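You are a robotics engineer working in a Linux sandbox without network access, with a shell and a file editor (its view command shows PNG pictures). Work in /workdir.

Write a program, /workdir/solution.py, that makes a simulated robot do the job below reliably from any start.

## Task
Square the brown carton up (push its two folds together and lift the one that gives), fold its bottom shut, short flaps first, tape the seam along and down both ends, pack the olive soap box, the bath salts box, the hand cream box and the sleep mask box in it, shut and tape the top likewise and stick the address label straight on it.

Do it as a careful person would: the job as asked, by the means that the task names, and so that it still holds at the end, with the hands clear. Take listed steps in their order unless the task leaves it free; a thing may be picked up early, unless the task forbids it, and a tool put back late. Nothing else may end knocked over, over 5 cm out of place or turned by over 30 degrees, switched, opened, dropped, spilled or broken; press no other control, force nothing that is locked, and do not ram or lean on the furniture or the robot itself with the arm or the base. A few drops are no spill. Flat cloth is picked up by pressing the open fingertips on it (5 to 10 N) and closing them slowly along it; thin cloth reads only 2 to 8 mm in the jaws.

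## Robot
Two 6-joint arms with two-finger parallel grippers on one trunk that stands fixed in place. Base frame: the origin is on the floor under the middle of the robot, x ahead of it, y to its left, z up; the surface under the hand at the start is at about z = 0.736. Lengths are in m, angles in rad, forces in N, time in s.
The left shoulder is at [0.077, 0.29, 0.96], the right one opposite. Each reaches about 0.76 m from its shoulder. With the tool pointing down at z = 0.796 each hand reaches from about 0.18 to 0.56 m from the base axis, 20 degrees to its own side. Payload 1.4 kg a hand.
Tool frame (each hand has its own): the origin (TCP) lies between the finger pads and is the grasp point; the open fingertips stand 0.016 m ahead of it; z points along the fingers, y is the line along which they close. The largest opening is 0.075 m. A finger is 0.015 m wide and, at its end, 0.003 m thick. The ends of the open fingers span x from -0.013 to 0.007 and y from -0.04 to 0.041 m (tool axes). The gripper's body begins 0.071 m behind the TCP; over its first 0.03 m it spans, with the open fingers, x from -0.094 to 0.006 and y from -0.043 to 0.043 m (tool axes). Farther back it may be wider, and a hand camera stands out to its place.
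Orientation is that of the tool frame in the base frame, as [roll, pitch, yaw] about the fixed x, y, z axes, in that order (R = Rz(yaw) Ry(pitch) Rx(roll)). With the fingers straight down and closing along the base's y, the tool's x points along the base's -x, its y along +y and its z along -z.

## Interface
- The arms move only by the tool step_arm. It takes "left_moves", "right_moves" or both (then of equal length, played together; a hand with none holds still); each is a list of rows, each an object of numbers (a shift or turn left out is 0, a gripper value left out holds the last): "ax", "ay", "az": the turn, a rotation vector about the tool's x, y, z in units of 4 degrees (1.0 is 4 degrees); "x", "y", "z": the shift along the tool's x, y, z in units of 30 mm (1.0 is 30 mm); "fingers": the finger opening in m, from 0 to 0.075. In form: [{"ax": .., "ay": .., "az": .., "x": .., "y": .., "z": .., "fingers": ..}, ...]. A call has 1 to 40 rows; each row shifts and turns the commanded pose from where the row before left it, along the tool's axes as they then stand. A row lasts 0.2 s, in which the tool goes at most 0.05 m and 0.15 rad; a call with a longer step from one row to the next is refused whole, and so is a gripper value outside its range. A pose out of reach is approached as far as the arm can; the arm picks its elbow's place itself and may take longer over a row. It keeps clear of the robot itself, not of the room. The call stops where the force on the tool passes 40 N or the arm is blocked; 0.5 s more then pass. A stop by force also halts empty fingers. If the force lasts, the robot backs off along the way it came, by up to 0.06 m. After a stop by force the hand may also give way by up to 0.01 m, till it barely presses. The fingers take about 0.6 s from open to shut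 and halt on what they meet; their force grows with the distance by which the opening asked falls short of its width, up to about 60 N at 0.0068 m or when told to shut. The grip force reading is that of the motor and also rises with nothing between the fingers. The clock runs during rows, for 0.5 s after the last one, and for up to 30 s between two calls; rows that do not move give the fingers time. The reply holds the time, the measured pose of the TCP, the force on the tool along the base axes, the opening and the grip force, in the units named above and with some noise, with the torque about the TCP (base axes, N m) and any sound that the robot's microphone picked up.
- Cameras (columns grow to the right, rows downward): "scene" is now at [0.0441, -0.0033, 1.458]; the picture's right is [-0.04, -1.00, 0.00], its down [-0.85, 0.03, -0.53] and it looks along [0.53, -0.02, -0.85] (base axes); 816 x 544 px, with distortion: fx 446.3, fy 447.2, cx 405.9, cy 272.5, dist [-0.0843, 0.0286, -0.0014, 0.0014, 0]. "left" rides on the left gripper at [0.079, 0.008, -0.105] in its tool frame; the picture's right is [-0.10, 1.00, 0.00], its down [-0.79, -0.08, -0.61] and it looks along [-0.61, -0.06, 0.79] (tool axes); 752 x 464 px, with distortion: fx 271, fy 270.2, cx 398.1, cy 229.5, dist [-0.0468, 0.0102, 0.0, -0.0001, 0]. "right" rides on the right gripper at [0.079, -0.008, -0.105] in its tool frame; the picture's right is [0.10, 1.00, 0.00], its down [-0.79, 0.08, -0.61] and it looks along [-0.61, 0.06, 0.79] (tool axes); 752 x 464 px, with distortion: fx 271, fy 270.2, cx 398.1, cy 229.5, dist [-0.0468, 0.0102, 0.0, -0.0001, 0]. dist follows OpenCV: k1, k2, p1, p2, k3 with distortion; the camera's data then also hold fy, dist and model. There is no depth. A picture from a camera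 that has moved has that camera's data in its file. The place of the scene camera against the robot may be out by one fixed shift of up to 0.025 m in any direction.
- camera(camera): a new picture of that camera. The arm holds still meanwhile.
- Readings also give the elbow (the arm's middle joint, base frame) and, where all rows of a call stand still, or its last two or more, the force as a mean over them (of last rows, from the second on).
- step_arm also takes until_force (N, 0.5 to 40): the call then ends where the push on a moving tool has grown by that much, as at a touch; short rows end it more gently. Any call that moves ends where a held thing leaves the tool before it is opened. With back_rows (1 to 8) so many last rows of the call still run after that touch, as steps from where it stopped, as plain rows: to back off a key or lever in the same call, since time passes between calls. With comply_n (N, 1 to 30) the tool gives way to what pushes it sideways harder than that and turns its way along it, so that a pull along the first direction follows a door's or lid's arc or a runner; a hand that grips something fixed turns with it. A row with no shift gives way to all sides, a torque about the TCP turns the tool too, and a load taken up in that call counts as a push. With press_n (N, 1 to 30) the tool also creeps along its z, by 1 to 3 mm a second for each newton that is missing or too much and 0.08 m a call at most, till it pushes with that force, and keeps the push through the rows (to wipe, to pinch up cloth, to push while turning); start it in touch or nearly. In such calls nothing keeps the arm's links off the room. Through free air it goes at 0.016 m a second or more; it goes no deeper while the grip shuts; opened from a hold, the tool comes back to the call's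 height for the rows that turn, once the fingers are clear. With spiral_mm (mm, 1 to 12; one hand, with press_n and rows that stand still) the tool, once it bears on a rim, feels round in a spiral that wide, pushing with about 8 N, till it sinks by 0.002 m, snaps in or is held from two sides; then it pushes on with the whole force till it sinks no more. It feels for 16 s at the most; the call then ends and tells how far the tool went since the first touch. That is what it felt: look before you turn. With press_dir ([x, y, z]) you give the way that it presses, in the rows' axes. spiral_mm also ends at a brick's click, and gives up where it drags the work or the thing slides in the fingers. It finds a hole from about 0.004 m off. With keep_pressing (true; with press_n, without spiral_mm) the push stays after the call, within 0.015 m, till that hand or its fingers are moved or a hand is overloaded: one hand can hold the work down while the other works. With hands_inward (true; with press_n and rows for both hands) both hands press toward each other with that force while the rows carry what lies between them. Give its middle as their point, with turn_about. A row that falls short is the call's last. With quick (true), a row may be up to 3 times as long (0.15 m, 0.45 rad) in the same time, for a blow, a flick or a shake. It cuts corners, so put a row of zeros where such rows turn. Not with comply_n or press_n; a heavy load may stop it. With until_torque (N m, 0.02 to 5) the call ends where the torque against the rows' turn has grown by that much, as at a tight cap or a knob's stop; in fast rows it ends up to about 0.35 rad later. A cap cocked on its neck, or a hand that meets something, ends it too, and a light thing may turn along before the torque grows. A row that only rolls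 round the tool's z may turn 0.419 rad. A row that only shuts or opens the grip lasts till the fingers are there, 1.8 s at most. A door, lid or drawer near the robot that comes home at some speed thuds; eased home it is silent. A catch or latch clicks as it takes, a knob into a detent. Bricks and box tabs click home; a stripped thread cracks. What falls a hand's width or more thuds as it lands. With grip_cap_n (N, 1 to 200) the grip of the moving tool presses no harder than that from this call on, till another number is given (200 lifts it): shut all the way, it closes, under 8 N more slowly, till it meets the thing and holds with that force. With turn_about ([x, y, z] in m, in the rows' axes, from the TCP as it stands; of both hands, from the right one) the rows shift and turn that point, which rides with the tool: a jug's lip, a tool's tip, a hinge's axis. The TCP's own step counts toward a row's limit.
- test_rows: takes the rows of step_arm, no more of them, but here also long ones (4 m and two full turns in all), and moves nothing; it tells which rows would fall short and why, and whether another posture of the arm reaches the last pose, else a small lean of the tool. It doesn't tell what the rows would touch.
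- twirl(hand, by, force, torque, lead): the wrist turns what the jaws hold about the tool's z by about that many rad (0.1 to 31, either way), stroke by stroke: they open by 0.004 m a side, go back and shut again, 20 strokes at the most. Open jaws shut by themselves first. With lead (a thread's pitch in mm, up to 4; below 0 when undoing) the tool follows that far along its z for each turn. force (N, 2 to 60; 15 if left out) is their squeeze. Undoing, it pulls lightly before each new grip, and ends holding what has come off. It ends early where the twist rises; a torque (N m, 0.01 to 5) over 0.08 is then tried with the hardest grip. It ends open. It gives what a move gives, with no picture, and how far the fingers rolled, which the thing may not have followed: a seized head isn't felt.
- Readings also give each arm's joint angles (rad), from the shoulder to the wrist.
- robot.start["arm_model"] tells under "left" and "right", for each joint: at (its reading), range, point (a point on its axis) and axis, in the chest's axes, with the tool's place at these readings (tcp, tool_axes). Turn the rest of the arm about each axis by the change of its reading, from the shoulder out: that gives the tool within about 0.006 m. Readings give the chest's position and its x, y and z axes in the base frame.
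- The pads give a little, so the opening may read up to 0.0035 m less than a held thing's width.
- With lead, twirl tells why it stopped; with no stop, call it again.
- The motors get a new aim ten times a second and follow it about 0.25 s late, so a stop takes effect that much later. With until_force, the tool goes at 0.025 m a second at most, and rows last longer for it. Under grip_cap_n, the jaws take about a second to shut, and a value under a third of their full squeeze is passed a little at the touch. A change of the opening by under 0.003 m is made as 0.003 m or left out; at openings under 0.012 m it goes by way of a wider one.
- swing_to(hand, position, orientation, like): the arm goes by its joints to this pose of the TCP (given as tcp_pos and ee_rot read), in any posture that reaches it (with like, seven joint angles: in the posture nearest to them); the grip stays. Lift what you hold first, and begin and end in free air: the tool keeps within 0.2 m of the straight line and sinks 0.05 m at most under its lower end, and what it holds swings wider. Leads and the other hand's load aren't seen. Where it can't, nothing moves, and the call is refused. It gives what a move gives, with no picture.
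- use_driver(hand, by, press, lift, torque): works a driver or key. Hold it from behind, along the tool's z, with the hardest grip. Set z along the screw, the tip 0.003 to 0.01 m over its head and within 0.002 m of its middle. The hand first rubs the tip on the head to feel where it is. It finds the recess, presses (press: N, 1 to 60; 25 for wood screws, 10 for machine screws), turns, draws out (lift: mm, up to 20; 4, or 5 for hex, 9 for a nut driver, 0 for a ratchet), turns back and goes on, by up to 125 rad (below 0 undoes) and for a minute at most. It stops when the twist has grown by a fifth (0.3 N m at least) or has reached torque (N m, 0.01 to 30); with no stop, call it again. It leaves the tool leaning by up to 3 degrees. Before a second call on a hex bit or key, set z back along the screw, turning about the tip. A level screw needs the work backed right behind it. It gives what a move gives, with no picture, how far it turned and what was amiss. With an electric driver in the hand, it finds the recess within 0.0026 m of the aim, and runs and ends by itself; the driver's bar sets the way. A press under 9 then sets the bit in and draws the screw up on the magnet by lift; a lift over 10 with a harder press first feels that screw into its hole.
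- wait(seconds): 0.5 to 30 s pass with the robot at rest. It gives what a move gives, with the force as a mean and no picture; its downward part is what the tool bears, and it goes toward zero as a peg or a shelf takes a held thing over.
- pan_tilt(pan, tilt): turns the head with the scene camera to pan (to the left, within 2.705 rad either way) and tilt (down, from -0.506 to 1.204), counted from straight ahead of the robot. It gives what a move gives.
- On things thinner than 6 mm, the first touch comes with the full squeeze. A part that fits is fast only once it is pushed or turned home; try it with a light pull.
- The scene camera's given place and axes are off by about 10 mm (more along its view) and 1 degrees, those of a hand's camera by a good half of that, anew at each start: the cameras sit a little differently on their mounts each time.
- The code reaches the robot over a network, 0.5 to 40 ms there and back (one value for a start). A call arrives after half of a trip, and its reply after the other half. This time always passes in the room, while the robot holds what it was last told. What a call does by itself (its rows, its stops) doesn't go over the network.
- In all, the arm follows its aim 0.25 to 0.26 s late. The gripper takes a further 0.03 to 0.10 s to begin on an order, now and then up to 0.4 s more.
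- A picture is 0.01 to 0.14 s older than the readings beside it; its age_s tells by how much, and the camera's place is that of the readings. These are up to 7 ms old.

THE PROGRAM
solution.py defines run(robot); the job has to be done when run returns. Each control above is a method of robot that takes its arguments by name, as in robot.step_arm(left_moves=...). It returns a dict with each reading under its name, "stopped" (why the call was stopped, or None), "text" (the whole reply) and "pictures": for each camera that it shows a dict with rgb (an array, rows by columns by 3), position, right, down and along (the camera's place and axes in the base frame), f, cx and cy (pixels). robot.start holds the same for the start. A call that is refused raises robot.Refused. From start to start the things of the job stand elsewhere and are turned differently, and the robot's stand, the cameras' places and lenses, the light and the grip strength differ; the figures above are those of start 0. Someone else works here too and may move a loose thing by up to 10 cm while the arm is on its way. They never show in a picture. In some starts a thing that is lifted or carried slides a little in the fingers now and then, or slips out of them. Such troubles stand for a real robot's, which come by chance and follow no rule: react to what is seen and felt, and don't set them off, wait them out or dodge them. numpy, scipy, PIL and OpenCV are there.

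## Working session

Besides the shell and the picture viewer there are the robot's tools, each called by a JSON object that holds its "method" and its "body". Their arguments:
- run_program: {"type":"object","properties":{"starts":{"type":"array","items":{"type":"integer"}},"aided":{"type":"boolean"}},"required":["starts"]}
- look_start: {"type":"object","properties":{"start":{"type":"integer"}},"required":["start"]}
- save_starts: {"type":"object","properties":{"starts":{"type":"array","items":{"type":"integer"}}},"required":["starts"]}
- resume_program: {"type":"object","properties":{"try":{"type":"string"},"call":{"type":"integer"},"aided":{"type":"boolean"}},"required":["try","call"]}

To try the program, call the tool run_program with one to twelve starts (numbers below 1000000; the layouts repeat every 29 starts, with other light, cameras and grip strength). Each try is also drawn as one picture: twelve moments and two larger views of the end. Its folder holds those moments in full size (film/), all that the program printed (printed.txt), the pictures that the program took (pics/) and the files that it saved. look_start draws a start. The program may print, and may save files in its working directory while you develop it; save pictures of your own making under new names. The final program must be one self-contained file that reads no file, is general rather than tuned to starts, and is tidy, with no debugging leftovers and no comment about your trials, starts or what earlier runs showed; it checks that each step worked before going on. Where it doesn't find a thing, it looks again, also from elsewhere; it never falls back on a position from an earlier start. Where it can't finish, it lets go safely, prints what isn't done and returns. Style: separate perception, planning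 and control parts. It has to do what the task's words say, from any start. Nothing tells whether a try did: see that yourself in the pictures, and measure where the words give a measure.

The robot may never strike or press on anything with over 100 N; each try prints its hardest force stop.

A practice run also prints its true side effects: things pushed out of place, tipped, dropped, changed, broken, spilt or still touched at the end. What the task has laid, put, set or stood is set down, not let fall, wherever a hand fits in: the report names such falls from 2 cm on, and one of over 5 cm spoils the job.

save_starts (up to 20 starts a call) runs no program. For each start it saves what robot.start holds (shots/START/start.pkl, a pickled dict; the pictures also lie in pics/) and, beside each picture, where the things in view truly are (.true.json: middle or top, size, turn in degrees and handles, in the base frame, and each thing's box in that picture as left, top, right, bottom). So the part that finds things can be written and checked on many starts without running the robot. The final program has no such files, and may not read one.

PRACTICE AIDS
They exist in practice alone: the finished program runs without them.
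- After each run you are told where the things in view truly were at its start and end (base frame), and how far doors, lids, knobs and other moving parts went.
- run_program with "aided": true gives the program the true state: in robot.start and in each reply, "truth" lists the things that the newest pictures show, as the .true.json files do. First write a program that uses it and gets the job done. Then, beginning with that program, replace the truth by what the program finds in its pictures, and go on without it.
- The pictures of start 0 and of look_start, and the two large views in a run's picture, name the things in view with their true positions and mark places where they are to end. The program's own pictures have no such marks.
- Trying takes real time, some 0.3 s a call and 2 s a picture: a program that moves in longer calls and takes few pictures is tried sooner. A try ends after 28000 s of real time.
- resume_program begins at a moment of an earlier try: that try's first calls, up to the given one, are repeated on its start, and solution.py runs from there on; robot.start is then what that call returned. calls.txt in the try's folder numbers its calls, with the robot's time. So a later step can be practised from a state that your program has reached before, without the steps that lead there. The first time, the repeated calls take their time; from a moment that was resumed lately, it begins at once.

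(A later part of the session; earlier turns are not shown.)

```bash
cd /workdir && sed -n 1,380p src/60_moves.py
```

```text
# ======================================================================================
# Planning: the manoeuvres
# ======================================================================================
# In this part the angles of hands, flaps and the gun are in degrees, and forces in N.

FLAT_BALLS = filling(FLAT_HALF + 0.002, 0.025)
CARTON_BALLS, HANGING_BALLS = filling((0.122, 0.092, 0.0), 0.03), filling((0.15, 0.085, LONG_HINGE + FLAP), 0.03)
SKEWED_BALLS = filling((0.158, 0.092, 0.0), 0.03)
FEET = CORNERS[::2] * (0.1, 0.07, 0.0)


def slanting(frame, along, across=0.0, roll=0.0):
    """The tool rotation that points down, leaning toward a frame's x and y; unrolled, it closes along that y."""
    return frame[1] @ rot_x(rad(across)) @ tool(0, along, roll)


def touching(frame, point, R, force=(0.0, 0.0, 0.0), at=TIP):
    """The tool pose that brings the fingertips to a point of a frame, and pushes with a force in its axes."""
    return pushing(holding(place(frame, point), R, at), frame[1] @ force)


def spot(do, height, *yaws):
    """A level pose between the arms, for the carton."""
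    return vec(do.choose(0.3, 0.42, 0.62), do.choose(-0.32, -0.16, 0.0), height), rot_z(rad(do.choose(*yaws)))


def load_of(grip, balls, weight, centre=(0.0, 0.0, 0.0), point=None):
    """The load of a hand whose pose is `grip` in the frame of the thing that it holds."""
    return Load(np.column_stack([local(grip, balls[:, :3]), balls[:, 3]]), weight, local(grip, centre), TIP if point is None else local(grip, point))


def slide(do, box, way, points, look):
    """Slide a box through some poses under closed fingertips, which press on these points of its top, given as shares of its size."""
    pose, points = box[0], {hand: vec(*point, 1.0) * box[1] for hand, point in points.items()}
    R = {hand: tool(do.choose(-110, -15 - 45 * SIDE[hand], 80), do.choose(0, 20, 55), do.choose(-90, 0, 90)) for hand in points}

    def tips(pose, lift, force, before=None):
        do.among([(pose, box[1])])
        drag = {hand: 0.4 * level(place(pose, points[hand]) - place(before, points[hand]) + 1e-6) if before else 0 * UP for hand in points}
        return {hand: pushing(touching(pose, points[hand] + lift * UP, R[hand]), force * (drag[hand] - UP)) for hand in points}

    do.mind(*(0.05 * (R[hand][2, 0] + 0.4 * abs(R[hand][2, 1]) + 0.25) for hand in points))   # the tips' camera side is slippery
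    do.travel(0.0, **tips(pose, 0.025, 0))
    look()
    for force in (0, 4):
        do.move(0.012, **tips(pose, 0, force))
    for before, pose in zip([pose] + way, way):
        do.move(0.012, **tips(before, 0, 4, blend(before, pose, -0.1)))
        do.move(0.012, **tips(pose, 0, 4, before))
    for lift in (0, 0.03):
        do.move(0.012, **tips(pose, lift, 0))


def slide_carton(do, carton, box, way):
    points = {hand: (-SIDE[hand] * do.choose(0.2, 0.65, 0.85), do.choose(-0.7, 0.0, 0.7)) for hand in HANDS}
    slide(do, box, way, points, partial(do.see, "carton", carton))


# ---- Squaring the carton up

def shift_flat(do, carton, following):
    """Slide the flat carton to where a manoeuvre can follow."""
    flat = flat_of(carton)
    goal = spot(do, flat[0][2], -120, -90, -60)
    bulge = vec(do.choose(-0.1, 0.0, 0.1), do.choose(-0.1, 0.0, 0.1), 0.0)
    way = [shifted(blend(flat, goal, t)[:2], 4 * t * (1 - t) * bulge) for t in np.linspace(0, 1, 6)[1:]]
    for pose in way:
        do.fit_in(pose, FLAT_BALLS, FEET * 0.6)
    slide_carton(do, carton, (flat, FLAT_HALF * (1, 1, 1.6)), way)
    do.ahead(following, carton.moved(flat, goal))
    return carton.moved(flat, goal)


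def open_up(do, carton, depths, forces):
    """Push the flat carton's folds together and lift the right one until the walls stand; gives it as it then lies.

    It gives only if the fingertips meet its folds just under their seams, by `depths`. So the hands lean, and each rests its
    idle finger on something: the right one on the carton, which tips its left fold up, and the left one on the table."""
    flat, across = flat_of(carton), {"left": do.choose(-8, 0, 28), "right": do.choose(-8, 0, 18)}
    heights = {"left": 0.0091 - depths["left"] - 0.008 * rad(abs(across["left"])),
               "right": 0.0048 + depths["right"] + 0.004 * rad(abs(across["right"]))}     # tip over tip
    leans = {"left": [do.choose(28, 32, 36)] * 2, "right": [19, do.choose(19, 21, 30)]}
    opening = {hand: heights[hand] / np.sin(rad(leans[hand][0])) / np.cos(rad(across[hand])) for hand in HANDS}
    offset, raised = dict.fromkeys(HANDS, np.zeros(3)), 0.0106 - depths["left"]

    def tip(hand, x, z=raised, force=(0, 0, 0), angle=0.0):
        R = slanting(flat, SIDE[hand] * np.interp(angle, (0, 7), leans[hand]), across[hand], -90)
        return shifted(touching(flat, (x, 0.0, z), R, force, TIP - opening[hand] / 2 * Y), offset[hand])

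    def lift(angle, radius, force):
        x, _, z = vec((LONG - SHORT) / 2, 0.0, BOARD) + rot_y(-rad(angle)) @ (radius, 0.0, -0.008 * angle / 88)
        push = -force * unit((x + FLAT_HALF[0], 0.0, z - raised))
        do.among(lying(flat, rad(angle)).panels()[LEFT::4] if angle > 70 else [])
        do.move(0.008, left=tip("left", -0.192, force=(-push[0], 0, -2.5 - force / 15)), right=tip("right", x, z, push, angle))
        return x, z

    def slack():
        lags = do.see("lags", dict.fromkeys(HANDS, np.zeros(3)))
        return (lags["right"] - lags["left"]) @ flat[1][:, 0]

    do.among([(above(flat, BOARD), vec(*FLAT_HALF[:2], BOARD))])
    do.fit_in(flat, np.zeros((1, 4)), [(-0.23, -0.02, 0.0), (0.19, -0.02, 0.0)])
    do.travel(opening["left"], left=tip("left", -0.2, 0.05))
    do.travel(opening["right"] + 0.012, right=tip("right", 0.19, 0.04))
    flat = flat_of(do.see("carton", carton))
    do.move(0.015, settle=HANDS, left=tip("left", -0.2, 0.03), right=tip("right", 0.19, 0.02))
    do.move(0.006, left=tip("left", -0.2, force=(0, 0, -3)), right=tip("right", 0.19, BOARD, (0, 0, -3.5)))
    do.grip(right=opening["right"])
    offset = do.see("lags", offset)
    offset = {**offset, "right": offset["right"] + flat[1][:, 0] * ((offset["left"] - offset["right"]) @ flat[1][:, 0])}
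    flat = shifted(flat, -0.008 * flat[1][:, 0])
    do.move(0.004, left=tip("left", -0.192, force=(0, 0, -3)), right=tip("right", 0.189, BOARD, (-2, 0, -3)))
    do.move(0.004, left=tip("left", -0.192, force=(1, 0, -4)), right=tip("right", 0.189, BOARD, (-5.5, 0, -3.5)))
    do.move(0.004, left=tip("left", -0.192, force=(10, 0, -4)), right=tip("right", 0.19, BOARD, (-10, 0, -4.5)))
    lift(3, SHORT, 10)
    lift(7, SHORT, 10)
    before = slack()
    for force in forces:
        for stage in ((9, SHORT, force), (15, SHORT, force), (28, SHORT, 10)):
            lift(*stage)
        if slack() < before + 0.005:
            break
        lift(9, SHORT, 10)
    else:
        lift(2, SHORT, 10)
        do.move(0.008, left=[tip("left", -0.192), tip("left", -0.21, 0.045)], right=[tip("right", 0.19, BOARD), tip("right", 0.2, 0.04)])
        return lying(flat, carton.angle)
    for stage in ((40, 0.159, 4), (60, 0.158, 3), (75, 0.15, 2), (90, 0.148, 1.5)):
        x, z = lift(*stage)
    do.among([])
    do.move(0.012, right=[tip("right", x + 0.02, z + 0.02, angle=90), tip("right", x + 0.125, z + 0.02, angle=90)])
    do.move(0.02, left=[tip("left", -0.205, 0.02, angle=90), tip("left", -0.215, 0.1, angle=90)])
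    carton = lying(flat, rad(26))
    do.ahead(lift_and_shear, carton, {hand: flap_grip(do, hand) for hand in HANDS})
    return carton


def flap_grip(do, hand):
    """A hand's pose in the frame of the short flap that it holds by the free edge."""
    along = do.choose(-0.045, -0.03, 0.03) if hand == "left" else do.choose(-0.035, 0.0, 0.03)
    return vec(along, 0.0, FLAP - 0.022), tool(0, do.choose(-30, 0, 30), 180 * (hand == "left"))


def lift_and_shear(do, carton, grips):
    """Lift the lying carton by its short flaps, and shear it past square so that it will stay nearly square."""
    own = grips["left"][0], rot_x(rad(do.choose(64, 73, 78)) - carton.angle) @ grips["left"][1]
    outward = carton.pose[1][:, 2]
    do.among(carton.panels())
    do.travel(0.05, left=shifted(compose(carton.flap(LEFT), own), 0.025 * outward + 0.005 * UP))
    carton = do.see("carton", carton)
    first = compose(carton.flap(LEFT), own)
    do.among(carton.panels(but=[LEFT]))
    do.move(0.015, settle=["left"], left=first)
    do.grip(left=0.028)
    do.among([])
    do.move(0.01, {"left": 0.0}, left=shifted(first, 0.04 * UP - 0.005 * outward))
    do.take("left", BOARD, Load(weight=0.5))

    middle = vec(do.choose(0.4, 0.46, 0.52), do.choose(-0.12, 0.0, 0.08), carton.wall(NEAR)[0][2] + do.choose(0.24, 0.27, 0.34))
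    aloft = middle, rot_z(rad(do.choose(-20, 0, 20))) @ rot_y(-rad(do.choose(40, 55, 65))) @ rot_z(-SQUARE)
    held = Carton(aloft, rad(do.choose(38, 50, 65))).flap(LEFT)
    hanging = Carton(aloft, rad(62)).folded([LEFT], -17)
    lifted = compose(above(first, 0.22), invert(grips["left"]))
    for t in (0.6, 1.0):
        hanging = hanging.moved(hanging.flap(LEFT), blend(lifted, held, t))
        do.fit_in(hanging.pose, HANGING_BALLS)
    do.move(0.02, settle=["left"], left=[above(first, 0.22), compose(held, grips["left"])])
    hanging = do.see("hanging", hanging)

    second = compose(hanging.flap(RIGHT), grips["right"])
    do.among(hanging.panels())
    do.travel(0.06, right=backed(second, 0.055))
    do.move(0.015, settle=["right"], right=second)
    do.take("right", BOARD)
    do.among([])
    for angle, hold in ((70, 0), (100, 0), (134, 10), (82, 0)):
        carton = Carton(aloft, rad(angle))
        do.move(0.015, hold=hold, **{hand: compose(carton.flap(END_WALL[hand]), grips[hand]) for hand in HANDS})
    return carton


def stand_up(do, carton):
    """Square the lying carton up in the air, and stand it on its lower flaps."""
    grips, height = {hand: flap_grip(do, hand) for hand in HANDS}, carton.wall(NEAR)[0][2] - BOARD / 2
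    aloft = lift_and_shear(do, carton, grips)
    carton = Carton(spot(do, height + LONG_HINGE + FLAP, -105, -82, -60), rad(67))
    do.fit_in(carton.pose, SKEWED_BALLS, FEET)
    do.fit_in(blend(aloft.pose, above(carton.pose, 0.07), 0.6), HANGING_BALLS)
    carried, down = (compose(carton.flap(RIGHT, UPPER, rad(angle)), grips["right"]) for angle in (-12, -4))
    do.bear("right", Load(weight=0.5, source=down))
    do.release("left", 0.04)
    do.move(0.02, left=backed(compose(aloft.flap(LEFT), grips["left"]), 0.06))
    do.among(aloft.panels())
    do.rest("left")
    do.among([])
    do.move(0.02, settle=["right"], right=[above(carried, 0.07), above(carried, 0.025)])
    do.move(0.008, right=[carried, pushing(down, -1.5 * UP)])
    do.release("right", 0.03)
    do.move(0.02, right=backed(down, 0.06))
    do.ahead(tuck, carton, DEEPEST)
    return carton


# ---- Folding

DEEPEST = 135       # a flap that is bent in so far stays nearly level


def on_flap(carton, hand, angle, along, R, force, at=TIP, radius=0.055):
    """The pose in which a hand pushes its short flap shut with its fingertips. The crease gets softer as it bends."""
    force *= np.interp(angle, (60, 110), (1, 0.8))
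    return touching(carton.flap(END_WALL[hand], UPPER, rad(angle)), (along, -BOARD / 2, radius), R, force * Y, at)


def bearing(pose, other):
    """A hand's pose in which it holds the carton against the push of the other one."""
    return pushing(pose, -push_of(other) * (1, 1, 0))


def tuck(do, carton, deepest):
    """Turn the carton square by its short flaps, and bend the left one in between the long ones, which keeps it so.

    The left hand begins that with the flap in its grip; then it opens, and pushes on with its outer finger."""
    grip = vec(do.choose(-0.03, 0.0, 0.02), 0.0, FLAP - 0.022), tool(0, do.choose(-30, 0, 35))
    along, across, share = do.choose(0.0, 0.015, 0.035), (do.choose(-10, 15, 35), do.choose(0, 20, 40)), do.choose(0.0, 0.5, 1.0)

    def hands(carton, bend=0, force=0.0):
        first, opening = deg(carton.flaps[UPPER, LEFT]), BOARD if bend <= 12 else 0.036
        R = carton.wall(LEFT)[1] @ rot_x(rad(np.interp(bend, (0, 12, 60), (-first, -first - 12, 24))))
        R = R @ tool(0, -np.interp(bend, (12, 110), across), 180)
        left = on_flap(carton, "left", first + bend, along, R, force, TIP + opening / 2 * Y)
        return {"left": left, "right": bearing(compose(carton.flap(RIGHT), grip), left)}

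    def ways(stages):
        return {hand: [stage[hand] for stage in stages] for hand in HANDS}

    do.among(carton.panels())
    do.travel(0.04, **{hand: backed(hands(carton)[hand], 0.055) for hand in reversed(HANDS)})
    carton = do.see("carton", carton)
    do.among(carton.panels(but=ENDS))
    do.move(0.015, **hands(carton))
    for hand in HANDS:
        do.take(hand, BOARD)
    turns = [Carton(compose(carton.pose, (np.zeros(3), rot_z(share * (carton.angle - angle)))), angle, carton.flaps)
             for angle in np.linspace(carton.angle, rad(91), 3)[1:]]
    carton = Carton(turns[-1].pose, SQUARE, carton.flaps)
    do.fit_in(carton.pose, CARTON_BALLS, FEET)
    do.among([])
    do.move(0.01, **ways([hands(one) for one in turns]))
    do.among(carton.panels(but=ENDS))
    last = min(deepest, 120) - deg(carton.flaps[UPPER, LEFT])
    do.move(0.008, **hands(carton, 12, 2.5))
    do.move(0.012, {"left": 0.036}, **hands(carton, 20, 4))
    do.move(0.008, hold=5, **ways([hands(carton, bend, 4.8) for bend in np.linspace(36, last, 5)]))
    do.move(0.015, **ways([hands(carton, bend) for bend in (last - 25, 70, 40)]))
    do.release("right", 0.03)
    do.move(0.02, **{hand: backed(pose, 0.055) for hand, pose in hands(carton, 40).items()})
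    do.ahead(fold_flaps, carton.folded([LEFT], 70), DEEPEST)
    return carton.folded([LEFT], 70)


def long_flap_grip(carton, hand, tilt, angle, force=0.0):
    """The pose in which a hand holds its long flap by the corner at its own end of the carton."""
    grip = vec(-0.1, 0.0, 0.07), tool(0, 90 - tilt, 90 - 90 * SIDE[hand])
    return pushing(compose(carton.flap(SIDE_WALL[hand], UPPER, rad(angle)), grip), -force * UP)


def fold_flaps(do, carton, deepest):
    """Fold the right flap and then the long ones. The left hand ends holding the near flap, which stands half open."""
    tilt = {"left": do.choose(10, 25, 45), "right": do.choose(25, 45, 65)}
    first, held = deg(carton.flaps[UPPER]), {}     # a hand that holds the carton goes by how it was seen before the grip

    def grip(hand, angle=None, force=0.0):
        return long_flap_grip(held.get(hand, carton), hand, tilt[hand], deg(carton.flaps[UPPER, SIDE_WALL[hand]]) if angle is None else angle, force)

    def approach(hand, twist):
        R = grip(hand, deg(carton.flaps[UPPER, SIDE_WALL[hand]]) + twist)[1]
        do.among(carton.panels())
        do.travel(0.04, **{hand: (backed(grip(hand), 0.05)[0], R)})
        return R

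    def seize(hand, R):
        do.among(carton.panels(but=ENDS + (SIDE_WALL[hand],)))
        do.move(0.015, **{hand: (grip(hand)[0], R)})
        do.take(hand, BOARD)

    def bend(hand):
        do.move(0.02, **{hand: [grip(hand, angle, 2) for angle in np.linspace(first[SIDE_WALL[hand]] + 10, 45, 3)]})

    R = approach("left", do.choose(-5, 0, 5))
    carton = do.see("carton", carton)
    seize("left", R)
    if first[RIGHT] < 60:
        leans, across, along = (do.choose(43, 50, 60), do.choose(28, 35, 55)), do.choose(-15, 0, 30), do.choose(-0.03, -0.02, 0.02)

        def tip(angle, force):
            """The tips aim farther out where they would slide toward the hinge."""
            R = slanting(carton.pose, -np.interp(angle, (30, 80), leans), across, 180)
            return on_flap(carton, "right", angle, along, R, force, radius=np.interp(angle, (0, 45, 100), (0.058, 0.069, 0.056)))

        do.among(carton.panels(but=[NEAR]))
        do.travel(0.0, right=tip(first[RIGHT] - 22, 0))
        do.among(carton.panels(but=ENDS + (NEAR,)))
        for tips in ([tip(first[RIGHT], 0), tip(first[RIGHT] + 20, 4.8), tip(first[RIGHT] + 42, 4.8)],
                     [tip(angle, 4.8) for angle in np.linspace(first[RIGHT] + 55, deepest, 4)]):
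            do.move(0.01, hold=len(tips), right=tips, left=[bearing(grip("left", -3), pose) for pose in tips])
        do.move(0.02, right=[tip(angle, 0) for angle in np.linspace(deepest - 15, 40, 4)], left=grip("left"))
        carton = carton.folded([RIGHT], 78)
    if first[NEAR] < 25:
        press = partial(touching, R=slanting(carton.pose, -do.choose(22, 30, 38), do.choose(-10, 0, 25)))
        do.among(carton.panels())
        do.travel(0.0, right=press(carton.pose, (-0.05, 0.03, SHORT_HINGE + 0.05)))
        do.among(carton.panels(but=ENDS + (NEAR,)))
        do.move(0.012, right=press(carton.pose, (-0.05, 0.03, SHORT_HINGE - 0.02), force=-3 * UP))
        bend("left")
        do.move(0.02, right=press(carton.pose, (-0.02, 0.035, SHORT_HINGE + 0.1)))
    carton = carton.folded([NEAR], 45)
    R = approach("right", do.choose(0, 15, 25))
    held["left"], carton = carton, do.see("carton", carton)
    seize("right", R)
    bend("right")
    do.among([])
    do.move(0.02, hold=8, **{hand: [grip(hand, angle, 3) for angle in (62, 80)] for hand in HANDS})
    do.move(0.02, **{hand: [grip(hand, angle) for angle in (62, 42)] for hand in HANDS})
    do.release("right", 0.03)
    do.move(0.02, right=backed(grip("right", 42), 0.06))
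    return held["left"].folded(SIDES, 42), tilt["left"]


def draw(do, carton, hand, grip, following, *yaws):
    """Draw the carton by a flap, which a hand holds in the pose grip(carton), to where a manoeuvre can follow."""
    do.among([])
    goal = spot(do, carton.pose[0][2], *yaws)
    way = [carton.at(blend(carton.pose, goal, t)[:2]) for t in np.linspace(0, 1, 4)]
    for carton in way[1:]:
        do.fit_in(carton.pose, CARTON_BALLS if carton.angle > rad(84) else SKEWED_BALLS, FEET)
    do.move(0.015, **{hand: [above(grip(one), 0.004) for one in way] + [grip(carton)]})
    do.release(hand, 0.03)
    do.move(0.02, **{hand: backed(grip(carton), 0.05)})
    do.ahead(following, carton)
    return carton


def fold(do, carton, deepest):
    carton, tilt = fold_flaps(do, carton, deepest)
    do.among(carton.panels())
    do.rest("right")
    return draw(do, carton, "left", lambda carton: long_flap_grip(carton, "left", tilt, 42),
                lambda do, carton: run_tape(do, carton, taping_grip(do)), -80, -55, -30)


# ---- Taping

def gun_load(grip, point=None):
    return load_of(grip, GUN_BALLS, GUN_WEIGHT, GUN_CENTRE, point)


def take_gun(do, gun, grip, around=(), tilt=0.0):
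    """Take the gun by its handle. A hand that tilts across that reaches farther, and rocks the gun up as it shuts."""
    rocked = above(swung((np.zeros(3), np.eye(3)), HANDLE[0][0], rad(tilt) * X), 0.02 * rad(abs(tilt)))
    do.mind(ROOMY * (1 - (tilt / 35) ** 2))
    do.among(within_frame(gun, GUN_BOXES) + list(around))
    do.travel(0.06, right=compose(compose(gun, rocked), above(grip, 0.07)))
    gun = do.see("gun", gun)
    do.among(within_frame(gun, GUN_BOXES) + list(around))
    gun = compose(gun, rocked)
    do.move(0.015, settle=["right"], right=[compose(gun, above(grip, height)) for height in (0.06, 0.0)])
    do.take("right", 2 * HANDLE[1][1], gun_load(grip))
    do.among(around)
    return gun


def lay_gun(do, gun, grip, around=()):
    do.move(0.012, right=[compose(gun, grip), pushing(compose(gun, grip), -2 * UP)])
    do.release("right", 0.035)
    do.among(within_frame(gun, GUN_BOXES) + list(around))
    do.move(0.025, right=above(compose(gun, grip), 0.07))
```

```bash
cd /workdir && sed -n 381,731p src/60_moves.py
```

```text
def move_gun(do, gun, goal):
    """Lay the gun in another pose near by."""
    grip = vec(do.choose(-0.09, -0.07, -0.06), HANDLE[0][0][1], -0.003), tool(0, do.choose(-5, 5, 45))
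    gun, lift = take_gun(do, gun, grip, tilt=do.choose(-30, 0, 30)), do.choose(0.01, 0.015, 0.1)
    do.move(0.012, right=[above(compose(blend(gun, goal, t), grip), lift) for t in (0.0, 0.5, 1.0)])
    lay_gun(do, goal, grip)
    return goal


def taping_grip(do):
    """The right hand's pose on the gun for taping; the wrist reaches it only if the gun lies well turned to the left."""
    return vec(-0.06, HANDLE[0][0][1], -0.003), tool(180, do.choose(-15, 0, 8))


def tape(do, carton, gun):
    grip = taping_grip(do)
    gun = take_gun(do, gun, grip, carton.panels())
    do.move(0.025, right=above(compose(gun, grip), 0.08))
    carton, grip = run_tape(do, carton, grip)
    do.bear("right", gun_load(grip))
    do.travel(right=above(compose(gun, grip), 0.05))
    lay_gun(do, gun, grip, carton.panels())
    return carton


def run_tape(do, carton, grip):
    """Press the long flaps shut and tape up the right end, along the seam and down the left end, where the blade cuts."""
    wall, top, felt = END + 0.0125, TOP + 0.0125, 0.0

    def roller(x, z, elevation, force=(0.0, 0.0, 0.0)):
        pose = holding((x + felt, 0.0, z), rot_y(rad(elevation)) @ rot_x(SQUARE), ROLLER)
        return pushing(compose(compose(carton.pose, pose), grip), carton.pose[1] @ force)

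    def roll(*where, **left):
        do.move(0.008, steer=["right"], right=roller(*where), **left)

    rising, falling = do.choose(100, 108, 114), do.choose(34, 40, 43)
    do.among(carton.panels())
    do.bear("right", gun_load(grip, ROLLER))
    do.travel(right=roller(wall + 0.035, 0.01, rising))
    grip = do.see("gun_grip", grip)
    do.bear("right", gun_load(grip, ROLLER))

    press = partial(touching, carton.pose, R=slanting(carton.pose, do.choose(35, 45, 60)))
    do.travel(OPEN, left=press((-0.075, 0.0, TOP + 0.08)))
    do.see("carton", carton)
    do.among(carton.panels(but=ENDS + SIDES))
    shut = carton.shut(UPPER)
    do.move(0.012, left=press((-0.075, 0.0, TOP + (0.0 if shut else 0.04)), force=(0, 0, 0 if shut else -5)))
    do.move(0.012, {"left": 0.035}, left=press((-0.075, 0.0, TOP), force=(0, 0, -12)))
    carton = do.see("carton", carton.folded(ENDS + SIDES, 90))
    do.among(carton.panels())

    do.move(0.015, settle=["right"], right=roller(wall + 0.012, -0.003, rising))
    roll(wall, -0.003, rising, -5 * X, left=press((-0.075, 0.0, TOP), force=(3, 0, -12)))
    roll(wall, 0.022, rising, -5 * X)
    felt = np.clip(do.see("lags", {"right": np.zeros(3)})["right"] @ carton.pose[1][:, 0] + 0.001, -0.015, 0.015)
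    roll(wall, 0.042, rising, -4 * X)
    roll(wall, top + 0.004, 104, left=press((-0.075, 0.0, TOP), force=(0, 0, -12)))
    for x in (0.1, 0.097):
        roll(x, top + 0.004, 100)
    roll(0.097, top, 98, -7 * UP)
    roll(0.06, top, 90, -7 * UP)

    do.move(0.025, left=press((-0.115, 0.0, TOP + 0.05)))
    R = carton.pose[1] @ tool(do.choose(-90, -35, 20), do.choose(20, 50, 62), do.choose(-100, -25, 50))
    steady = partial(touching, carton.pose, (do.choose(-0.09, -0.06, 0.05), do.choose(0.05, 0.06, 0.066), TOP), R)
    do.travel(0.0, left=above(backed(steady(), 0.03), 0.01))
    for x in (0.02, -0.03, -0.07):
        roll(x, top, 80 + 200 * x, -7 * UP)
    do.move(0.012, left=[steady(), steady((0, 0, -12))])
    roll(-0.102, top, 62, -6 * UP)
    roll(-0.104, top + 0.002, 62)
    roll(-wall - 0.006, top + 0.002, 55)
    roll(-wall - 0.006, 0.04, falling)
    for z, elevation in ((0.04, falling), (0.018, falling), (-0.003, falling), (-0.003, 52), (-0.003, 58)):
        roll(-wall, z, elevation, 4.5 * X, left=steady((-3, 0, -12)))
    roll(-wall - 0.03, -0.003, 56, left=steady((0, 0, -10)))
    do.move(0.02, left=[steady(), above(backed(steady(), 0.03), 0.01)])
    do.rest("left")
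    return carton, grip


# ---- Turning the carton over, and moving it

LAYING_LIFTS, RIGHTING_LIFTS = (0.15, 0.165, 0.135, 0.096), (0.11, 0.127, 0.103, 0.0765)


def roll_over(do, carton, height, lifts):
    """Pinch the carton's end walls between the closed fingertips, and roll it a quarter turn away from the robot at these heights.

    The pinch is on the robot's side of its centre of weight, so that it can slip only the way it is to go."""
    R = {hand: rot_x(rad(do.choose(35, 65, 95))) @ tool(0, SIDE[hand] * do.choose(35, 50, 66), do.choose(-105, -90, -75)) for hand in HANDS}

    def tips(pose, gap, force, down=0.0):
        return {hand: touching(pose, -SIDE[hand] * (END + gap) * X, pose[1] @ R[hand], SIDE[hand] * force * X - down * pose[1][2]) for hand in HANDS}

    start = compose((place(carton.pose, -0.012 * UP), rot_z(heading(carton.pose[1][:, 0]))), (-0.012 * Y, np.eye(3)))
    goal = spot(do, height, -115, -88, -60)
    way = [compose(blend((vec(*start[0][:2], height), start[1]), goal, t), (lift * UP, rot_x(-rad(angle))))
           for t, angle, lift in zip((0.4, 1, 1, 1), (10, 45, 80, 88), lifts)]
    do.among(carton.panels())
    do.travel(0.0, **tips(start, 0.025, 0))
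    do.see("carton", carton)
    do.move(0.01, **tips(start, 0, 0))
    do.move(0.01, **tips(start, 0, 11))
    do.among([])
    for pose in way[:-1]:
        do.move(0.015, **tips(pose, 0, 11, -0.5))
    for gap, force, down in ((0, 11, 1.5), (0, 0, 0), (0.025, 0, 0)):
        do.move(0.01, **tips(way[-1], gap, force, down))
    carton = carton.moved(start, compose(goal, (lifts[-1] * UP, rot_x(-SQUARE))))
    do.fit_in(above(goal, 0.03), CARTON_BALLS, FEET)
    do.fit_in((place(carton.pose, -0.045 * UP), goal[1]), CARTON_BALLS, [(0.0, 0.05, 0.0)])
    return carton


def lay_down(do, carton, height):
    carton = roll_over(do, carton, height, LAYING_LIFTS)
    do.ahead(roll_over, carton, height, RIGHTING_LIFTS)
    return carton


def set_upright(do, carton, height, following):
    carton = roll_over(do, carton, height, RIGHTING_LIFTS).inverted()
    do.ahead(following, carton)
    return carton


def shift_shut(do, carton, following):
    """Slide the carton, whose upper end is shut, to where a manoeuvre can follow."""
    goal = spot(do, carton.pose[0][2], -115, -80, -35)
    way = [blend(carton.pose, goal, t)[:2] for t in (1 / 3, 2 / 3, 1)]
    for pose in way:
        do.fit_in(pose, CARTON_BALLS, FEET)
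    slide_carton(do, carton, (carton.pose, vec(END, SHORT / 2 + BOARD, TOP)), way)
    do.ahead(following, carton.at(goal))
    return carton.at(goal)


def shift_open(do, carton, following, wall):
    """Take the open carton by the flap of a wall, and draw it to where a manoeuvre can follow."""
    hand = "left" if wall in (LEFT, NEAR) else "right"
    own = vec(do.choose(-0.42, -0.1, 0.3) * (LONG, SHORT)[wall % 2], 0.0, FLAP - 0.018), tool(0, do.choose(-35, 15, 75), 180 * (wall >= FAR))

    def grip(carton):
        return compose(carton.flap(wall), own)

    do.among(carton.panels())
    do.travel(0.04, **{hand: backed(grip(carton), 0.06)})
    carton = do.see("carton", carton)
    do.among(carton.panels(but=[wall]))
    do.move(0.015, **{hand: grip(carton)})
    do.take(hand, BOARD)
    return draw(do, carton, hand, grip, following, -115, -80, -30)


def shifts(carton, following):
    """The manoeuvres that move the carton, as it now is, to where another can follow."""
    if not carton.stands():
        ways = [shift_flat] if carton.angle < rad(17) else []
    elif carton.shut(UPPER):
        ways = [shift_shut]
    else:
        ways = [partial(shift_open, wall=wall) for wall in range(4) if carton.flaps[UPPER, wall] < rad(62 if wall in SIDES else 30)]
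    return [partial(way, carton=carton, following=following) for way in ways]


# ---- Packing

QUARTERS = ((-1, 1), (1, 1), (-1, -1), (1, -1))
GENTLE = 14


def box_grip(do, half, *leans):
    """A hand's pose on one of the goods, which it holds across its width."""
    return holding((do.choose(-1, 0, 1) * (half[0] - 0.016), 0.0, max(half[2] - 0.024, 0.006 - half[2])), tool(0, do.choose(*leans)))


def pick_box(do, hand, name, box, grip, around):
    """Take one of the goods. The fingers may come at it askew and nudge its neighbours, and draw it out sideways."""
    (pose, half), opening = box, min(2 * box[1][1] + 0.024, OPEN)
    askew = compose((do.choose(-0.5, 0.0, 0.5) * (opening / 2 - half[1]) * Y, rot_x(rad(do.choose(-12, 0, 12)))), grip)
    aside = vec(do.choose(-0.05, 0.0, 0.05), do.choose(-0.05, 0.0, 0.05), 0.0)

    def at(shift, height):
        return compose(pose, shifted(askew, shift + height * UP))

    do.among([box] + around)
    do.travel(opening, **{hand: at(aside * X, 0.06)})
    pose = do.see("box", pose, name, half, hand)
    do.among([(pose, half)] + around)
    do.mind(2 * box_gaps(stacked(around), place(at(0, 0), TIP + np.outer((-1, 1), opening / 2 * Y))).min() - 0.006)
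    do.move(0.02, settle=[hand], **{hand: at(0.8 * aside * X, 0.04)})
    do.move(0.012, **{hand: at(0, 0)})
    do.take(hand, 2 * half[1], load_of(grip, filling(half, 0.012), 1.0), GENTLE)
    do.among(around)
    do.move(0.02, **{hand: [at(0.8 * aside, 0.018), at(aside, 0.05)]})


def put_box(do, hand, box, grip, entry, around, look=lambda: None):
    """Bring a box down from a height to its place, and let go of it. It may come down on an edge, and rock flat."""
    tilt = rad(do.choose(-26, 0, 26))
    pose = compose(box[0], compose(((0.003 + abs(tilt) * box[1][1]) * UP, rot_x(tilt)), grip))
    over = (pose[0] + (do.choose(-0.04, 0.0, 0.04), do.choose(-0.04, 0.0, 0.04), entry),
            turn(rad([do.choose(-25, 0, 25), do.choose(-25, 0, 25), 0.0])) @ pose[1])
    way = [(pose[0] + (over[0] - pose[0]) * (t * t, t * t, t), blend(pose, over, t * t)[1]) for t in (1.0, 0.75, 0.5, 0.3, 0.15)]
    do.among(around)
    do.travel(**{hand: over})
    look()
    try:
        do.move(0.015, settle=[hand], **{hand: way[1:3]})
        do.move(0.01, **{hand: way[3:] + [pose]})
        do.release(hand, 0.009)
    finally:
        do.withdraw(hand, way[::-1])


def put_in(do, hand, half, grip, carton, packed, loose=()):
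    """Set a box down in the next quarter of the carton; it and those packed before are given in the carton's frame.

    The far row goes close to its wall, and gives way up to that when the fingers bring the near row."""
    quarter = QUARTERS[len(packed)]
    x = half[0] + do.choose(0.003, 0.008, 0.015)
    y = SHORT / 2 - half[1] - do.choose(0.007, 0.009, 0.012) if quarter[1] > 0 else do.choose(-0.04, -0.025, -0.005)
    box = (vec(quarter[0] * x, y, half[2] - SHORT_HINGE + BOARD / 2), rot_z(np.pi * (quarter[0] > 0))), half
    walls = [(compose(pose, (-0.034 * Y, np.eye(3))), size + (0.0, 0.03, 0.0)) for pose, size in carton.panels()[:8]]
    do.mind(1.0, *(box_gaps(stacked([other]), corners((box[0], half + 0.002 * Y))).min() for other in packed))

    def look():
        do.see("carton", carton)
        do.among(walls + within_frame(carton.pose, [(shifted(pose, 0.008 * Y * (pose[0][1] > 0)), size) for pose, size in packed]))

    put_box(do, hand, within_frame(carton.pose, [box])[0], grip, 0.19, carton.panels() + list(loose), look)
    return box


def try_packing(do, carton, halves, hand, packed=()):
    """A rehearsal of packing boxes of these half sizes. The right hand needs room beside the carton, where it is handed them."""
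    do.mind(-0.1 * (carton.pose[0][1] + 0.16) if hand == "right" else 1.0)
    for half in halves:
        do.take(hand, 2 * half[1])
        packed = [*packed, put_in(do, hand, half, box_grip(do, half, -30, -10, 20), carton, packed)]


def pack(do, carton, hand, name, box, packed, loose):
    grip = box_grip(do, box[1], -30, -10, 20)
    pick_box(do, hand, name, box, grip, carton.panels() + loose)
    return put_in(do, hand, box[1], grip, carton, packed, loose)


def move_box(do, hand, name, box, goal, around):
    grip = box_grip(do, box[1], -40, 0, 45)
    pick_box(do, hand, name, box, grip, around)
    put_box(do, hand, (goal, box[1]), grip, 0.06, around)
    return goal


def draw_box(do, hand, name, box):
    """Slide one of the goods out of a tight spot, to where it can be taken."""
    shift = vec(do.choose(-0.2, -0.06, 0.1), do.choose(-0.12, 0.0, 0.12), 0.0)
    way = [shifted(box[0], t * shift) for t in (0.3, 0.65, 1.0)]
    for pose in way:
        do.fit_in(pose, filling(box[1] - 0.008, 0.008), CORNERS[::2] * box[1])
    slide(do, box, way, {hand: (0.0, 0.0)}, partial(do.see, "box", box[0], name, box[1], hand))
    do.ahead(lambda do: pick_box(do, hand, name, (way[-1], box[1]), box_grip(do, box[1], -40, 0, 45), TRUNK))
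    return way[-1]


# ---- Labelling

LABEL_SPOT = vec(0.0, -0.037, TOP), np.eye(3)
LABEL_LOAD = Load(np.array([(0.0, 0.0, 0.075, 0.05)]))


def pinch(label, hold, x, z, pitch):
    """The left hand's pose at the label's free end; `hold` is its turn and its offset across the label."""
    return compose(label, holding((x, hold[1], z), tool(hold[0], pitch, 90)))


def take_label(do, carton, label):
    """Peel the label off its feeder by its free end; gives the hold on it."""
    hold, pitch = (do.choose(-25, 0, 25), do.choose(-0.015, 0.0, 0.015)), do.choose(52, 65, 75)
    do.mind(0.25 * (box_gaps(stacked([carton.bounds()]), place(label, [(-0.13, -0.03, 0.0)])).min() - 0.05))
    do.among(carton.panels() + within_frame(label, [FEEDER]))
    do.travel(0.036, left=pinch(label, hold, -0.075, 0.002, pitch))
    at = partial(pinch, do.see("label", label), hold, pitch=pitch)
    do.move(0.012, settle=["left"], left=[at(-0.07, -0.003), at(-0.039, -0.003)])
    do.take("left", 0.0, most=30)
    do.move(0.008, left=[at(-0.044, 0.017), at(-0.059, 0.057)])
    do.move(0.015, left=at(-0.099, 0.137))
    do.bear("left", LABEL_LOAD)
    hold = 0.78 * hold[0], hold[1]    # as it comes off, the label swings toward the line of the fingers
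    do.ahead(lay_label, carton, hold)
    return hold


def dabbing(do):
    """The right hand's rotation for dabbing, in the label's axes."""
    return tool(do.choose(-22, 0, 22), -do.choose(5, 25, 45), 180)


def dabs(label, R, *places):
    """The right hand's poses as it dabs the label down at some places along it."""
    return [touching(label, (x, 0.0, z), label[1] @ R, -force * UP) for x in places for z, force in ((0.014, 0), (0, 0), (0, 7), (0.014, 0))]


def lay_label(do, carton, hold):
    """Lay the label on the near half of the top and dab its far end down."""
    pitch, R = do.choose(52, 60, 66), dabbing(do)

    def goal():
        return compose(carton.pose, LABEL_SPOT)

    def at(*points):
        return [pinch(goal(), hold, x, z, pitch) for x, z in points]

    do.among(carton.panels())
    do.bear("left", LABEL_LOAD)
    do.travel(0.045, right=above(dabs(goal(), R, 0.12)[0], 0.035))
    do.travel(left=at((-0.013, 0.11))[0])
    carton = do.see("carton", carton)
    do.bear("left", Load())
    do.move(0.01, left=at((-0.013, 0.062), (-0.029, 0.04), (-0.038, 0.012)))
    do.move(0.015, right=dabs(goal(), R, 0.04, 0.015)[:-1])
    do.release("left", 0.014)
    do.move(0.01, left=at((-0.075, 0.018), (-0.13, 0.06)))
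    do.move(0.015, right=above(dabs(goal(), R, 0.015)[0], 0.03))


def smooth_label(do, carton, label):
    way = dabs(label, dabbing(do), 0.045, 0.022, 0.0, -0.022, -0.045)
    do.among(carton.panels())
    do.travel(0.045, right=above(way[0], 0.02))
    do.see("carton", carton)
    do.move(0.015, right=way + [above(way[-1], 0.02)])


# ---- Getting clear after a trouble

def back_off(do, hand, pose, work):
    """Lift a hand from where it is."""
    back = backed(pose, do.choose(0.0, 0.04, 0.06))
    do.among(work)
    do.move(0.015, **{hand: [back, above(back, do.choose(0.0, 0.05, 0.06))]})


def put_back(do, hand, source):
    do.travel(**{hand: above(source, 0.06)})
    do.move(0.012, **{hand: above(source, 0.002)})
```

```bash
cd /workdir && cat src/40_carton.py src/70_perform.py
```

```text
# ======================================================================================
# Perception: the carton, by its outline and its edges
# ======================================================================================

RIM = np.array([(x, 0.0, z) for z in (-1, 1) for x in np.linspace(-0.88, 0.88, 8)]
               + [(x, 0.0, z) for x in (-1, 1) for z in np.linspace(-0.75, 0.75, 4)])
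RIM_STEP = np.where(np.abs(RIM[:, :1]) < 1, 0.25 * X, 0.5 * UP)
RIM_USED = ((RIM[:, 2] > -1) | (np.arange(12)[:, None] < 4)).ravel()       # a crease counts once


def rim_points(boxes, rim=RIM):
    middles, axes, halves = boxes
    return (middles[:, None] + (rim * halves[:, None]) @ axes.transpose(0, 2, 1)).reshape(-1, 3)[RIM_USED]


def depths(view, boxes, pixels):
    """The depth at which the rays through some pixels first meet one of the boxes; infinite if they miss."""
    middles, axes, halves = boxes
    eyes, slopes = (view.pose[0] - middles)[:, None] @ axes, 1 / (view.rays(pixels) @ axes + 1e-12)
    middle, half = -eyes * slopes, halves[:, None] * np.abs(slopes)
    entry, leave = (middle - half).max(2), (middle + half).min(2)
    return np.where((entry < leave) & (leave > 0), entry, np.inf).min(0)


class CartonSight:
    """What one picture says about the carton: where board shows, and where edges do. Off the table, brown says little."""

    EDGE_WORTH = 3.0      # an edge counts as much as so many pixels of outline

    def __init__(self, picture, table):
        self.view, self.open = picture.view, picture.open
        self.misaim = 0.3 if picture.view.name == "scene" else 1.8      # by how many pixels the whole picture may be off
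        self.board = (2 * picture.board() - 1) * (1 - picture.red()) * picture.open
        rays = coarse_rays(self.view)
        backed_by_table = table.inset(self.view.pose[0] + rays * (table.height - self.view.pose[0][2]) / np.minimum(rays[..., 2:], -1e-6)) > 0
        self.evidence = np.minimum(self.board, 0.15 + 0.85 * cv2.resize(np.float32(backed_by_table), self.open.shape[::-1]))
        self.slopes = np.dstack([cv2.Sobel(picture.light, -1, *order) * picture.open / 8 for order in ((1, 0), (0, 1))])

    def edges(self, boxes):
        """The rim points in sight: indices, pixels, steps along the edge, normals, and 1 or -1 by the side that is off the carton."""
        view, points = self.view, rim_points(boxes)
        pixels, depth = view.project(points), local(view.pose, points)[:, 2]
        shown = np.flatnonzero((depth > 0.05) & (sample(self.open, pixels) > 0.5) & (depths(view, boxes, pixels) > depth - 0.008))
        pixels, scale = pixels[shown], view.focal[0] / depth[shown, None]
        steps, faces = (view.project(rim_points(boxes, RIM + by)[shown]) - pixels for by in (RIM_STEP, Y))
        normals = steps[:, ::-1] * (1, -1) / norm(steps, axis=1, keepdims=True)
        off = [np.all([np.isinf(depths(view, boxes, pixels + side * by * scale * normals)) for by in (0.004, 0.014)], 0) for side in (1, -1)]
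        outward = off[0] * 1.0 - off[1]
        return shown, pixels + (outward * np.abs(np.sum(faces * normals, 1)))[:, None] * normals, steps, normals, outward

    def profiles(self, image, pixels, steps, normals, offsets):
        """Across each piece of edge: the values of an image, and the evidence of an edge."""
        spots = pixels[:, None, None] + offsets[:, None, None] * normals[:, None, None] + vec(-0.33, 0, 0.33)[:, None] * steps[:, None, None]
        slopes = sample(self.slopes, spots)
        across = np.sum(slopes * normals[:, None, None], -1) ** 2
        return sample(image, spots).mean(2), self.EDGE_WORTH * ((across / (np.sum(slopes ** 2, -1) + 0.025 ** 2)) ** 2).mean(2)

    def support(self, carton):
        """How well the picture agrees with a carton. Edges that fall on each other count once."""
        _, pixels, steps, normals, _ = self.edges(stacked(carton.panels()))
        edge = self.profiles(self.evidence, pixels, steps, normals, np.arange(-2.0, 2.1))[1].max(1) - 0.3 * self.EDGE_WORTH
        lengths, offsets = norm(steps, axis=1), pixels - pixels[:, None]
        overlaps = np.clip((lengths + lengths[:, None]) / 2 - norm(offsets, axis=2), 0, np.minimum(lengths, lengths[:, None]))
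        lengths *= lengths / np.sum(overlaps * (np.abs(np.sum(offsets * normals[:, None], 2)) < 4) * (normals @ normals.T) ** 4, 1)
        return (covered(self.view, self.evidence, list(map(corners, carton.panels()))) + 3 * edge @ lengths) * self.weight(carton)

    def weight(self, carton):
        return max(norm(self.view.pose[0] - carton.pose[0]), 0.15) / self.view.focal[0] / 0.025

    def linearised(self, carton, varied, reach):
        """How each rim point in sight moves across its edge with the carton and with the camera's aim, and its scores up to `reach` either way."""
        shown, pixels, steps, normals, outward = self.edges(stacked(carton.panels()))
        places = np.array([self.view.project(rim_points(stacked(one.panels()))[shown]) for one in [carton] + varied])
        board, edge = self.profiles(self.evidence, pixels, steps, normals, np.arange(-reach, reach + 1.0))
        scores = outward[:, None] * (np.cumsum(board, 1) - board / 2) + ndimage.gaussian_filter1d(edge, 0.7 + reach / 30, 1)
        return (100 * np.sum((places[1:] - places[0]) * normals, 2).T, normals * self.misaim,
                scores * norm(steps, axis=1, keepdims=True) * self.weight(carton))


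def doubts(across=0.015, height=0.001, tilt=0.7, yaw=5.0, angle=3.0, flaps=8.0):
    """How far a carton may be from what is expected of it; the angles are given in degrees."""
    return np.r_[across, across, height, rad([tilt, tilt, yaw, angle]), rad(flaps) * np.ones(4)]


def fit_carton(sights, expected, doubt, anchor=lambda carton: carton.wall(NEAR)):
    """The carton near an expected one that agrees best with the sights. The doubts about its pose are those of the frame anchor(carton)."""
    rng, (point, axes) = np.random.default_rng(0), anchor(expected)
    z, misaims = np.zeros(len(doubt)), np.zeros(2 * len(sights))

    def varied(z):
        x = z * doubt
        carton = Carton(expected.pose, expected.angle + x[6], expected.flaps + np.outer((1, 0), x[7:]))
        return carton.moved(anchor(carton), (point + x[:3], turn(x[3:6]) @ axes))

    for spread, reach in ((1.3, 45), (0.7, 25), (0.3, 12), (0.12, 6)):
        carton, neighbours = varied(z), [varied(z + 0.01 * step) for step in np.eye(len(z))]
        motions, slips, scores = zip(*(sight.linearised(carton, neighbours, reach) for sight in sights))
        motions, scores, middle = np.c_[np.vstack(motions), block_diag(*slips)], np.vstack(scores), np.r_[z, misaims]
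        covariance, rows = spread ** 2 * np.eye(len(middle)), np.arange(len(scores)) * (2 * reach + 1)
        for _ in range(14):
            brood = rng.multivariate_normal(middle, covariance, 240)
            part, whole = np.modf(np.clip((brood - np.r_[z, 0 * misaims]) @ motions.T + reach, 0, 2 * reach - 0.01) + rows)
            totals = np.sum(scores.take(whole.astype(int)) * (1 - part) + scores.take(whole.astype(int) + 1) * part, 1)
            steps = brood[np.argsort(2 * np.sum(brood ** 2, 1) - totals)[:30]] - middle
            middle, covariance = middle + steps.mean(0), 0.3 * covariance + 0.7 * steps.T @ steps / len(steps)
        z, misaims = np.split(middle, [len(z)])
    return varied(z)


def support(sights, carton):
    return sum(sight.support(carton) for sight in sights)


def agreement(sights, carton):
    """The share of a carton's outline that has board inside it, and an edge or something else outside."""
    sums = np.zeros(2)
    for sight in sights:
        _, pixels, steps, normals, outward = sight.edges(stacked(carton.panels()))
        board, edge = sight.profiles(sight.board, pixels, steps, normals * outward[:, None], np.linspace(-0.26, 0.26, 7) / sight.weight(carton))
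        ends = np.maximum(1 - board[:, -1], 2 * edge[:, 2:-2].max(1) / sight.EDGE_WORTH) * np.maximum(board[:, 0], 0) / 2
        weights = np.abs(outward) * norm(steps, axis=1) * sight.weight(carton)
        sums += weights @ ends, weights.sum()
    return sums[0] / (sums[1] + 1)


def scan_flaps(sights, carton):
    """The carton with each upper flap at the angle, of all at which it can rest, that the sights support best."""
    shut = carton.folded(range(4), 90)
    if carton.flaps[UPPER].min() > rad(20) and not carton.shut(UPPER):
        if carton.flaps[UPPER, list(SIDES)].mean() > rad(60) or support(sights, shut) > support(sights, carton):
            return shut
    for wall in SIDES + ENDS:
        now = deg(carton.flaps[UPPER, wall])
        if wall in SIDES or carton.flaps[UPPER, list(SIDES)].max() < 1:
            angles = [now] + [angle for angle in (*range(-21, 60 if wall in SIDES else 85, 7), 90) if abs(angle - now) > 14]
            carton = carton.folded([wall], max(angles, key=lambda angle: support(sights, carton.folded([wall], angle)) + 15 * (angle == now)))
    return carton


def place_carton(sights, carton, spread):
    """The carton shifted and turned on the table to where its rough outline covers the most board."""
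    points = local(carton.pose, np.vstack([corners(panel) for panel in carton.panels()]))
    points, weights = points[ConvexHull(points).vertices], [sight.weight(carton) ** 2 for sight in sights]

    def pose(x):
        return carton.pose[0] + (x[0], x[1], 0.0), rot_z(x[2]) @ carton.pose[1]

    def cover(x):
        return 0.003 * sum(weight * covered(sight.view, sight.evidence, [place(pose(x), points)]) for sight, weight in zip(sights, weights))

    return carton.at(pose(search(cover, np.zeros(3), (spread, spread, 6 * spread), np.inf, 20, 1)[0]))


def find_carton(sights, guesses, doubt):
    """The carton at rest: as the first guess has it if that agrees with the sights, else as the best of them has it; or None."""
    def fitted(carton):
        for _ in range(2):
            carton = fit_carton(sights, carton, doubt(carton))
            scanned = scan_flaps(sights, carton) if carton.stands() else carton
            if np.abs(scanned.flaps - carton.flaps).max() < 0.01:
                return carton
            carton = scanned
        return fit_carton(sights, carton, doubt(carton))

    carton = fitted(guesses[0])
    if agreement(sights, carton) < 0.75:
        carton = max([carton] + [fitted(place_carton(sights, guess, 0.06)) for guess in guesses], key=partial(support, sights))
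    return carton if agreement(sights, carton) > 0.5 else None


def tape_shares(pictures, carton):
    """How much of the right end's strip, of the seam and of the left end's strip is taped; None for what is not in sight."""
    down, along = np.linspace(0.04, 0.015, 6), np.linspace(-0.1, 0.1, 21)
    shares = []
    for normal, line in ((X, [(END, 0.0, z) for z in down]), (UP, [(x, 0.0, TOP) for x in along]), (-X, [(-END, 0.0, z) for z in down])):
        points = place(carton.pose, np.array(line)[:, None] + np.outer((-0.008, 0.008, -0.055, 0.055), Y))
        worths = [unit(local(carton.pose, picture.view.pose[0]) - line[0]) @ normal * sample(picture.open, picture.view.project(points)).min()
                  for picture in pictures]
        best = pictures[np.argmax(worths)]
        colours = sample(np.dstack([best.light / 0.075, best.warm / 0.12, best.green / 0.035]), best.view.project(points))
        unlike = norm(colours[:, :2] - colours[:, 2:].mean(1, keepdims=True), axis=2)
        shares.append(np.mean(unlike > 1) if max(worths) > 0.2 else None)
    return shares


# ======================================================================================
# Control: performing a planned manoeuvre
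# ======================================================================================

def go(rig, table, boxes, hand, goal, fingers=None, margins=(0.025, 0.008)):
    """Bring an arm to some joint angles, round the things."""
    fingers = {} if fingers is None or abs(fingers - rig.width(hand)) < 0.002 else {hand: fingers}
    space, start = Space(rig, table, boxes, **fingers), rig.arm[hand].joints(rig.aim[hand])
    if fingers or np.abs(goal - start).max() > 0.001:
        way = next(filter(None, (space.route(hand, start, goal, margin) for margin in margins)), None)
        if way is None:
            raise Unfinished("the %s arm has no free way" % hand)
        rig.trim[hand] = np.zeros(6)
        rig.sweep(fingers=fingers, **{hand: way})


class Performance(Actor):
    """Plays a planned manoeuvre on the robot, and plans the rest anew after each look."""

    def __init__(self, rig, senses, plan):
        super().__init__(plan.chosen)
        self.rig, self.senses, self.plan = rig, senses, plan

    def see(self, sense, expected, *details):
        self.plan.seen.append(getattr(self.senses, sense)(expected, *details))
        if self.plan.ease() < TIGHT:
            self.plan.improve()
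        if self.plan.ease(with_following=False) < -ROOMY:
            raise Unfinished("the work has moved out of reach")
        return self.plan.seen[-1]

    def go(self, hand, pose, fingers=None):
        go(self.rig, self.plan.space.table, self.plan.space.things + self.work, hand, self.rig.arm[hand].joints(pose), fingers)

    def travel(self, fingers=None, **poses):
        """Bring the hands through free air to poses, one after the other."""
        for hand, pose in poses.items():
            self.go(hand, pose, fingers)
        self.rig.settle(*poses)

    def rest(self, *hands):
        for hand in hands:
            self.go(hand, WATCH[hand], 0.0)

    def move(self, step, fingers=None, hold=0, steer=(), settle=(), **ways):
        """Move in straight lines, by `step` a row. Then the hands in `steer` or `settle` make up for their lag."""
        self.rig.move(step, fingers, hold, **ways)
        for hand in ways:
            if self.rig.load[hand].source and self.rig.width(hand) < EMPTY:
                raise Unfinished("the %s hand has lost its hold" % hand)
            if norm(self.rig.lag(hand)) > 0.035:
                raise Unfinished("the %s hand has slipped or is caught" % hand)
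        self.rig.settle(*settle)
        for hand in steer:
            self.rig.steer(hand)

    def withdraw(self, hand, way):
        """Move up along the part of a way that lies above the hand."""
        self.rig.move(0.015, **{hand: [pose for pose in way[:-1] if pose[0][2] > self.rig.pose(hand)[0][2]] + way[-1:]})

    def grip(self, **openings):
        self.rig.grip(**openings)

    def take(self, hand, thickness, load=Load(), most=200):
        """Shut a hand on something that thick."""
        self.rig.grip(most, **{hand: 0.0})
        if not max(0.4 * thickness, thickness - 0.012, EMPTY) < self.rig.width(hand) < 1.2 * thickness + 0.005:
            self.release(hand, 0.025)
            raise Unfinished("the %s hand has missed its grip" % hand)
        self.bear(hand, load)

    def bear(self, hand, load):
        """Say what a shut hand holds."""
        self.rig.load[hand] = load._replace(source=load.source or self.rig.load[hand].source or self.rig.aim[hand][:2])

    def release(self, hand, by):
        self.rig.load[hand], self.rig.trim[hand] = Load(), self.rig.trim[hand] * (self.rig.load[hand].weight < 2)
        self.rig.grip(**{hand: self.rig.width(hand) + by})

    def let_go(self):
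        """After a trouble: put back what is carried, and lift the hands off the work. Only the label stays in the fingers."""
        rig = self.rig
        with suppress(Unfinished):
            rig.relax()
        for hand, load in sorted(rig.load.items(), key=lambda item: item[1].weight):
            with suppress(Unfinished):
                if load.weight:
                    put_back(self, hand, load.source)
            with suppress(Unfinished):
                if rig.width(hand) > BOARD / 3:
                    self.release(hand, 0.025)
                if apart(rig.aim[hand], WATCH[hand])[0] > 0.05:
                    space = Space(rig, self.plan.space.table, self.plan.space.things)
                    plan = best_plan(space, [partial(back_off, hand=hand, pose=rig.aim[hand], work=self.work)])
                    plan.manoeuvre(Performance(rig, self.senses, plan))
```

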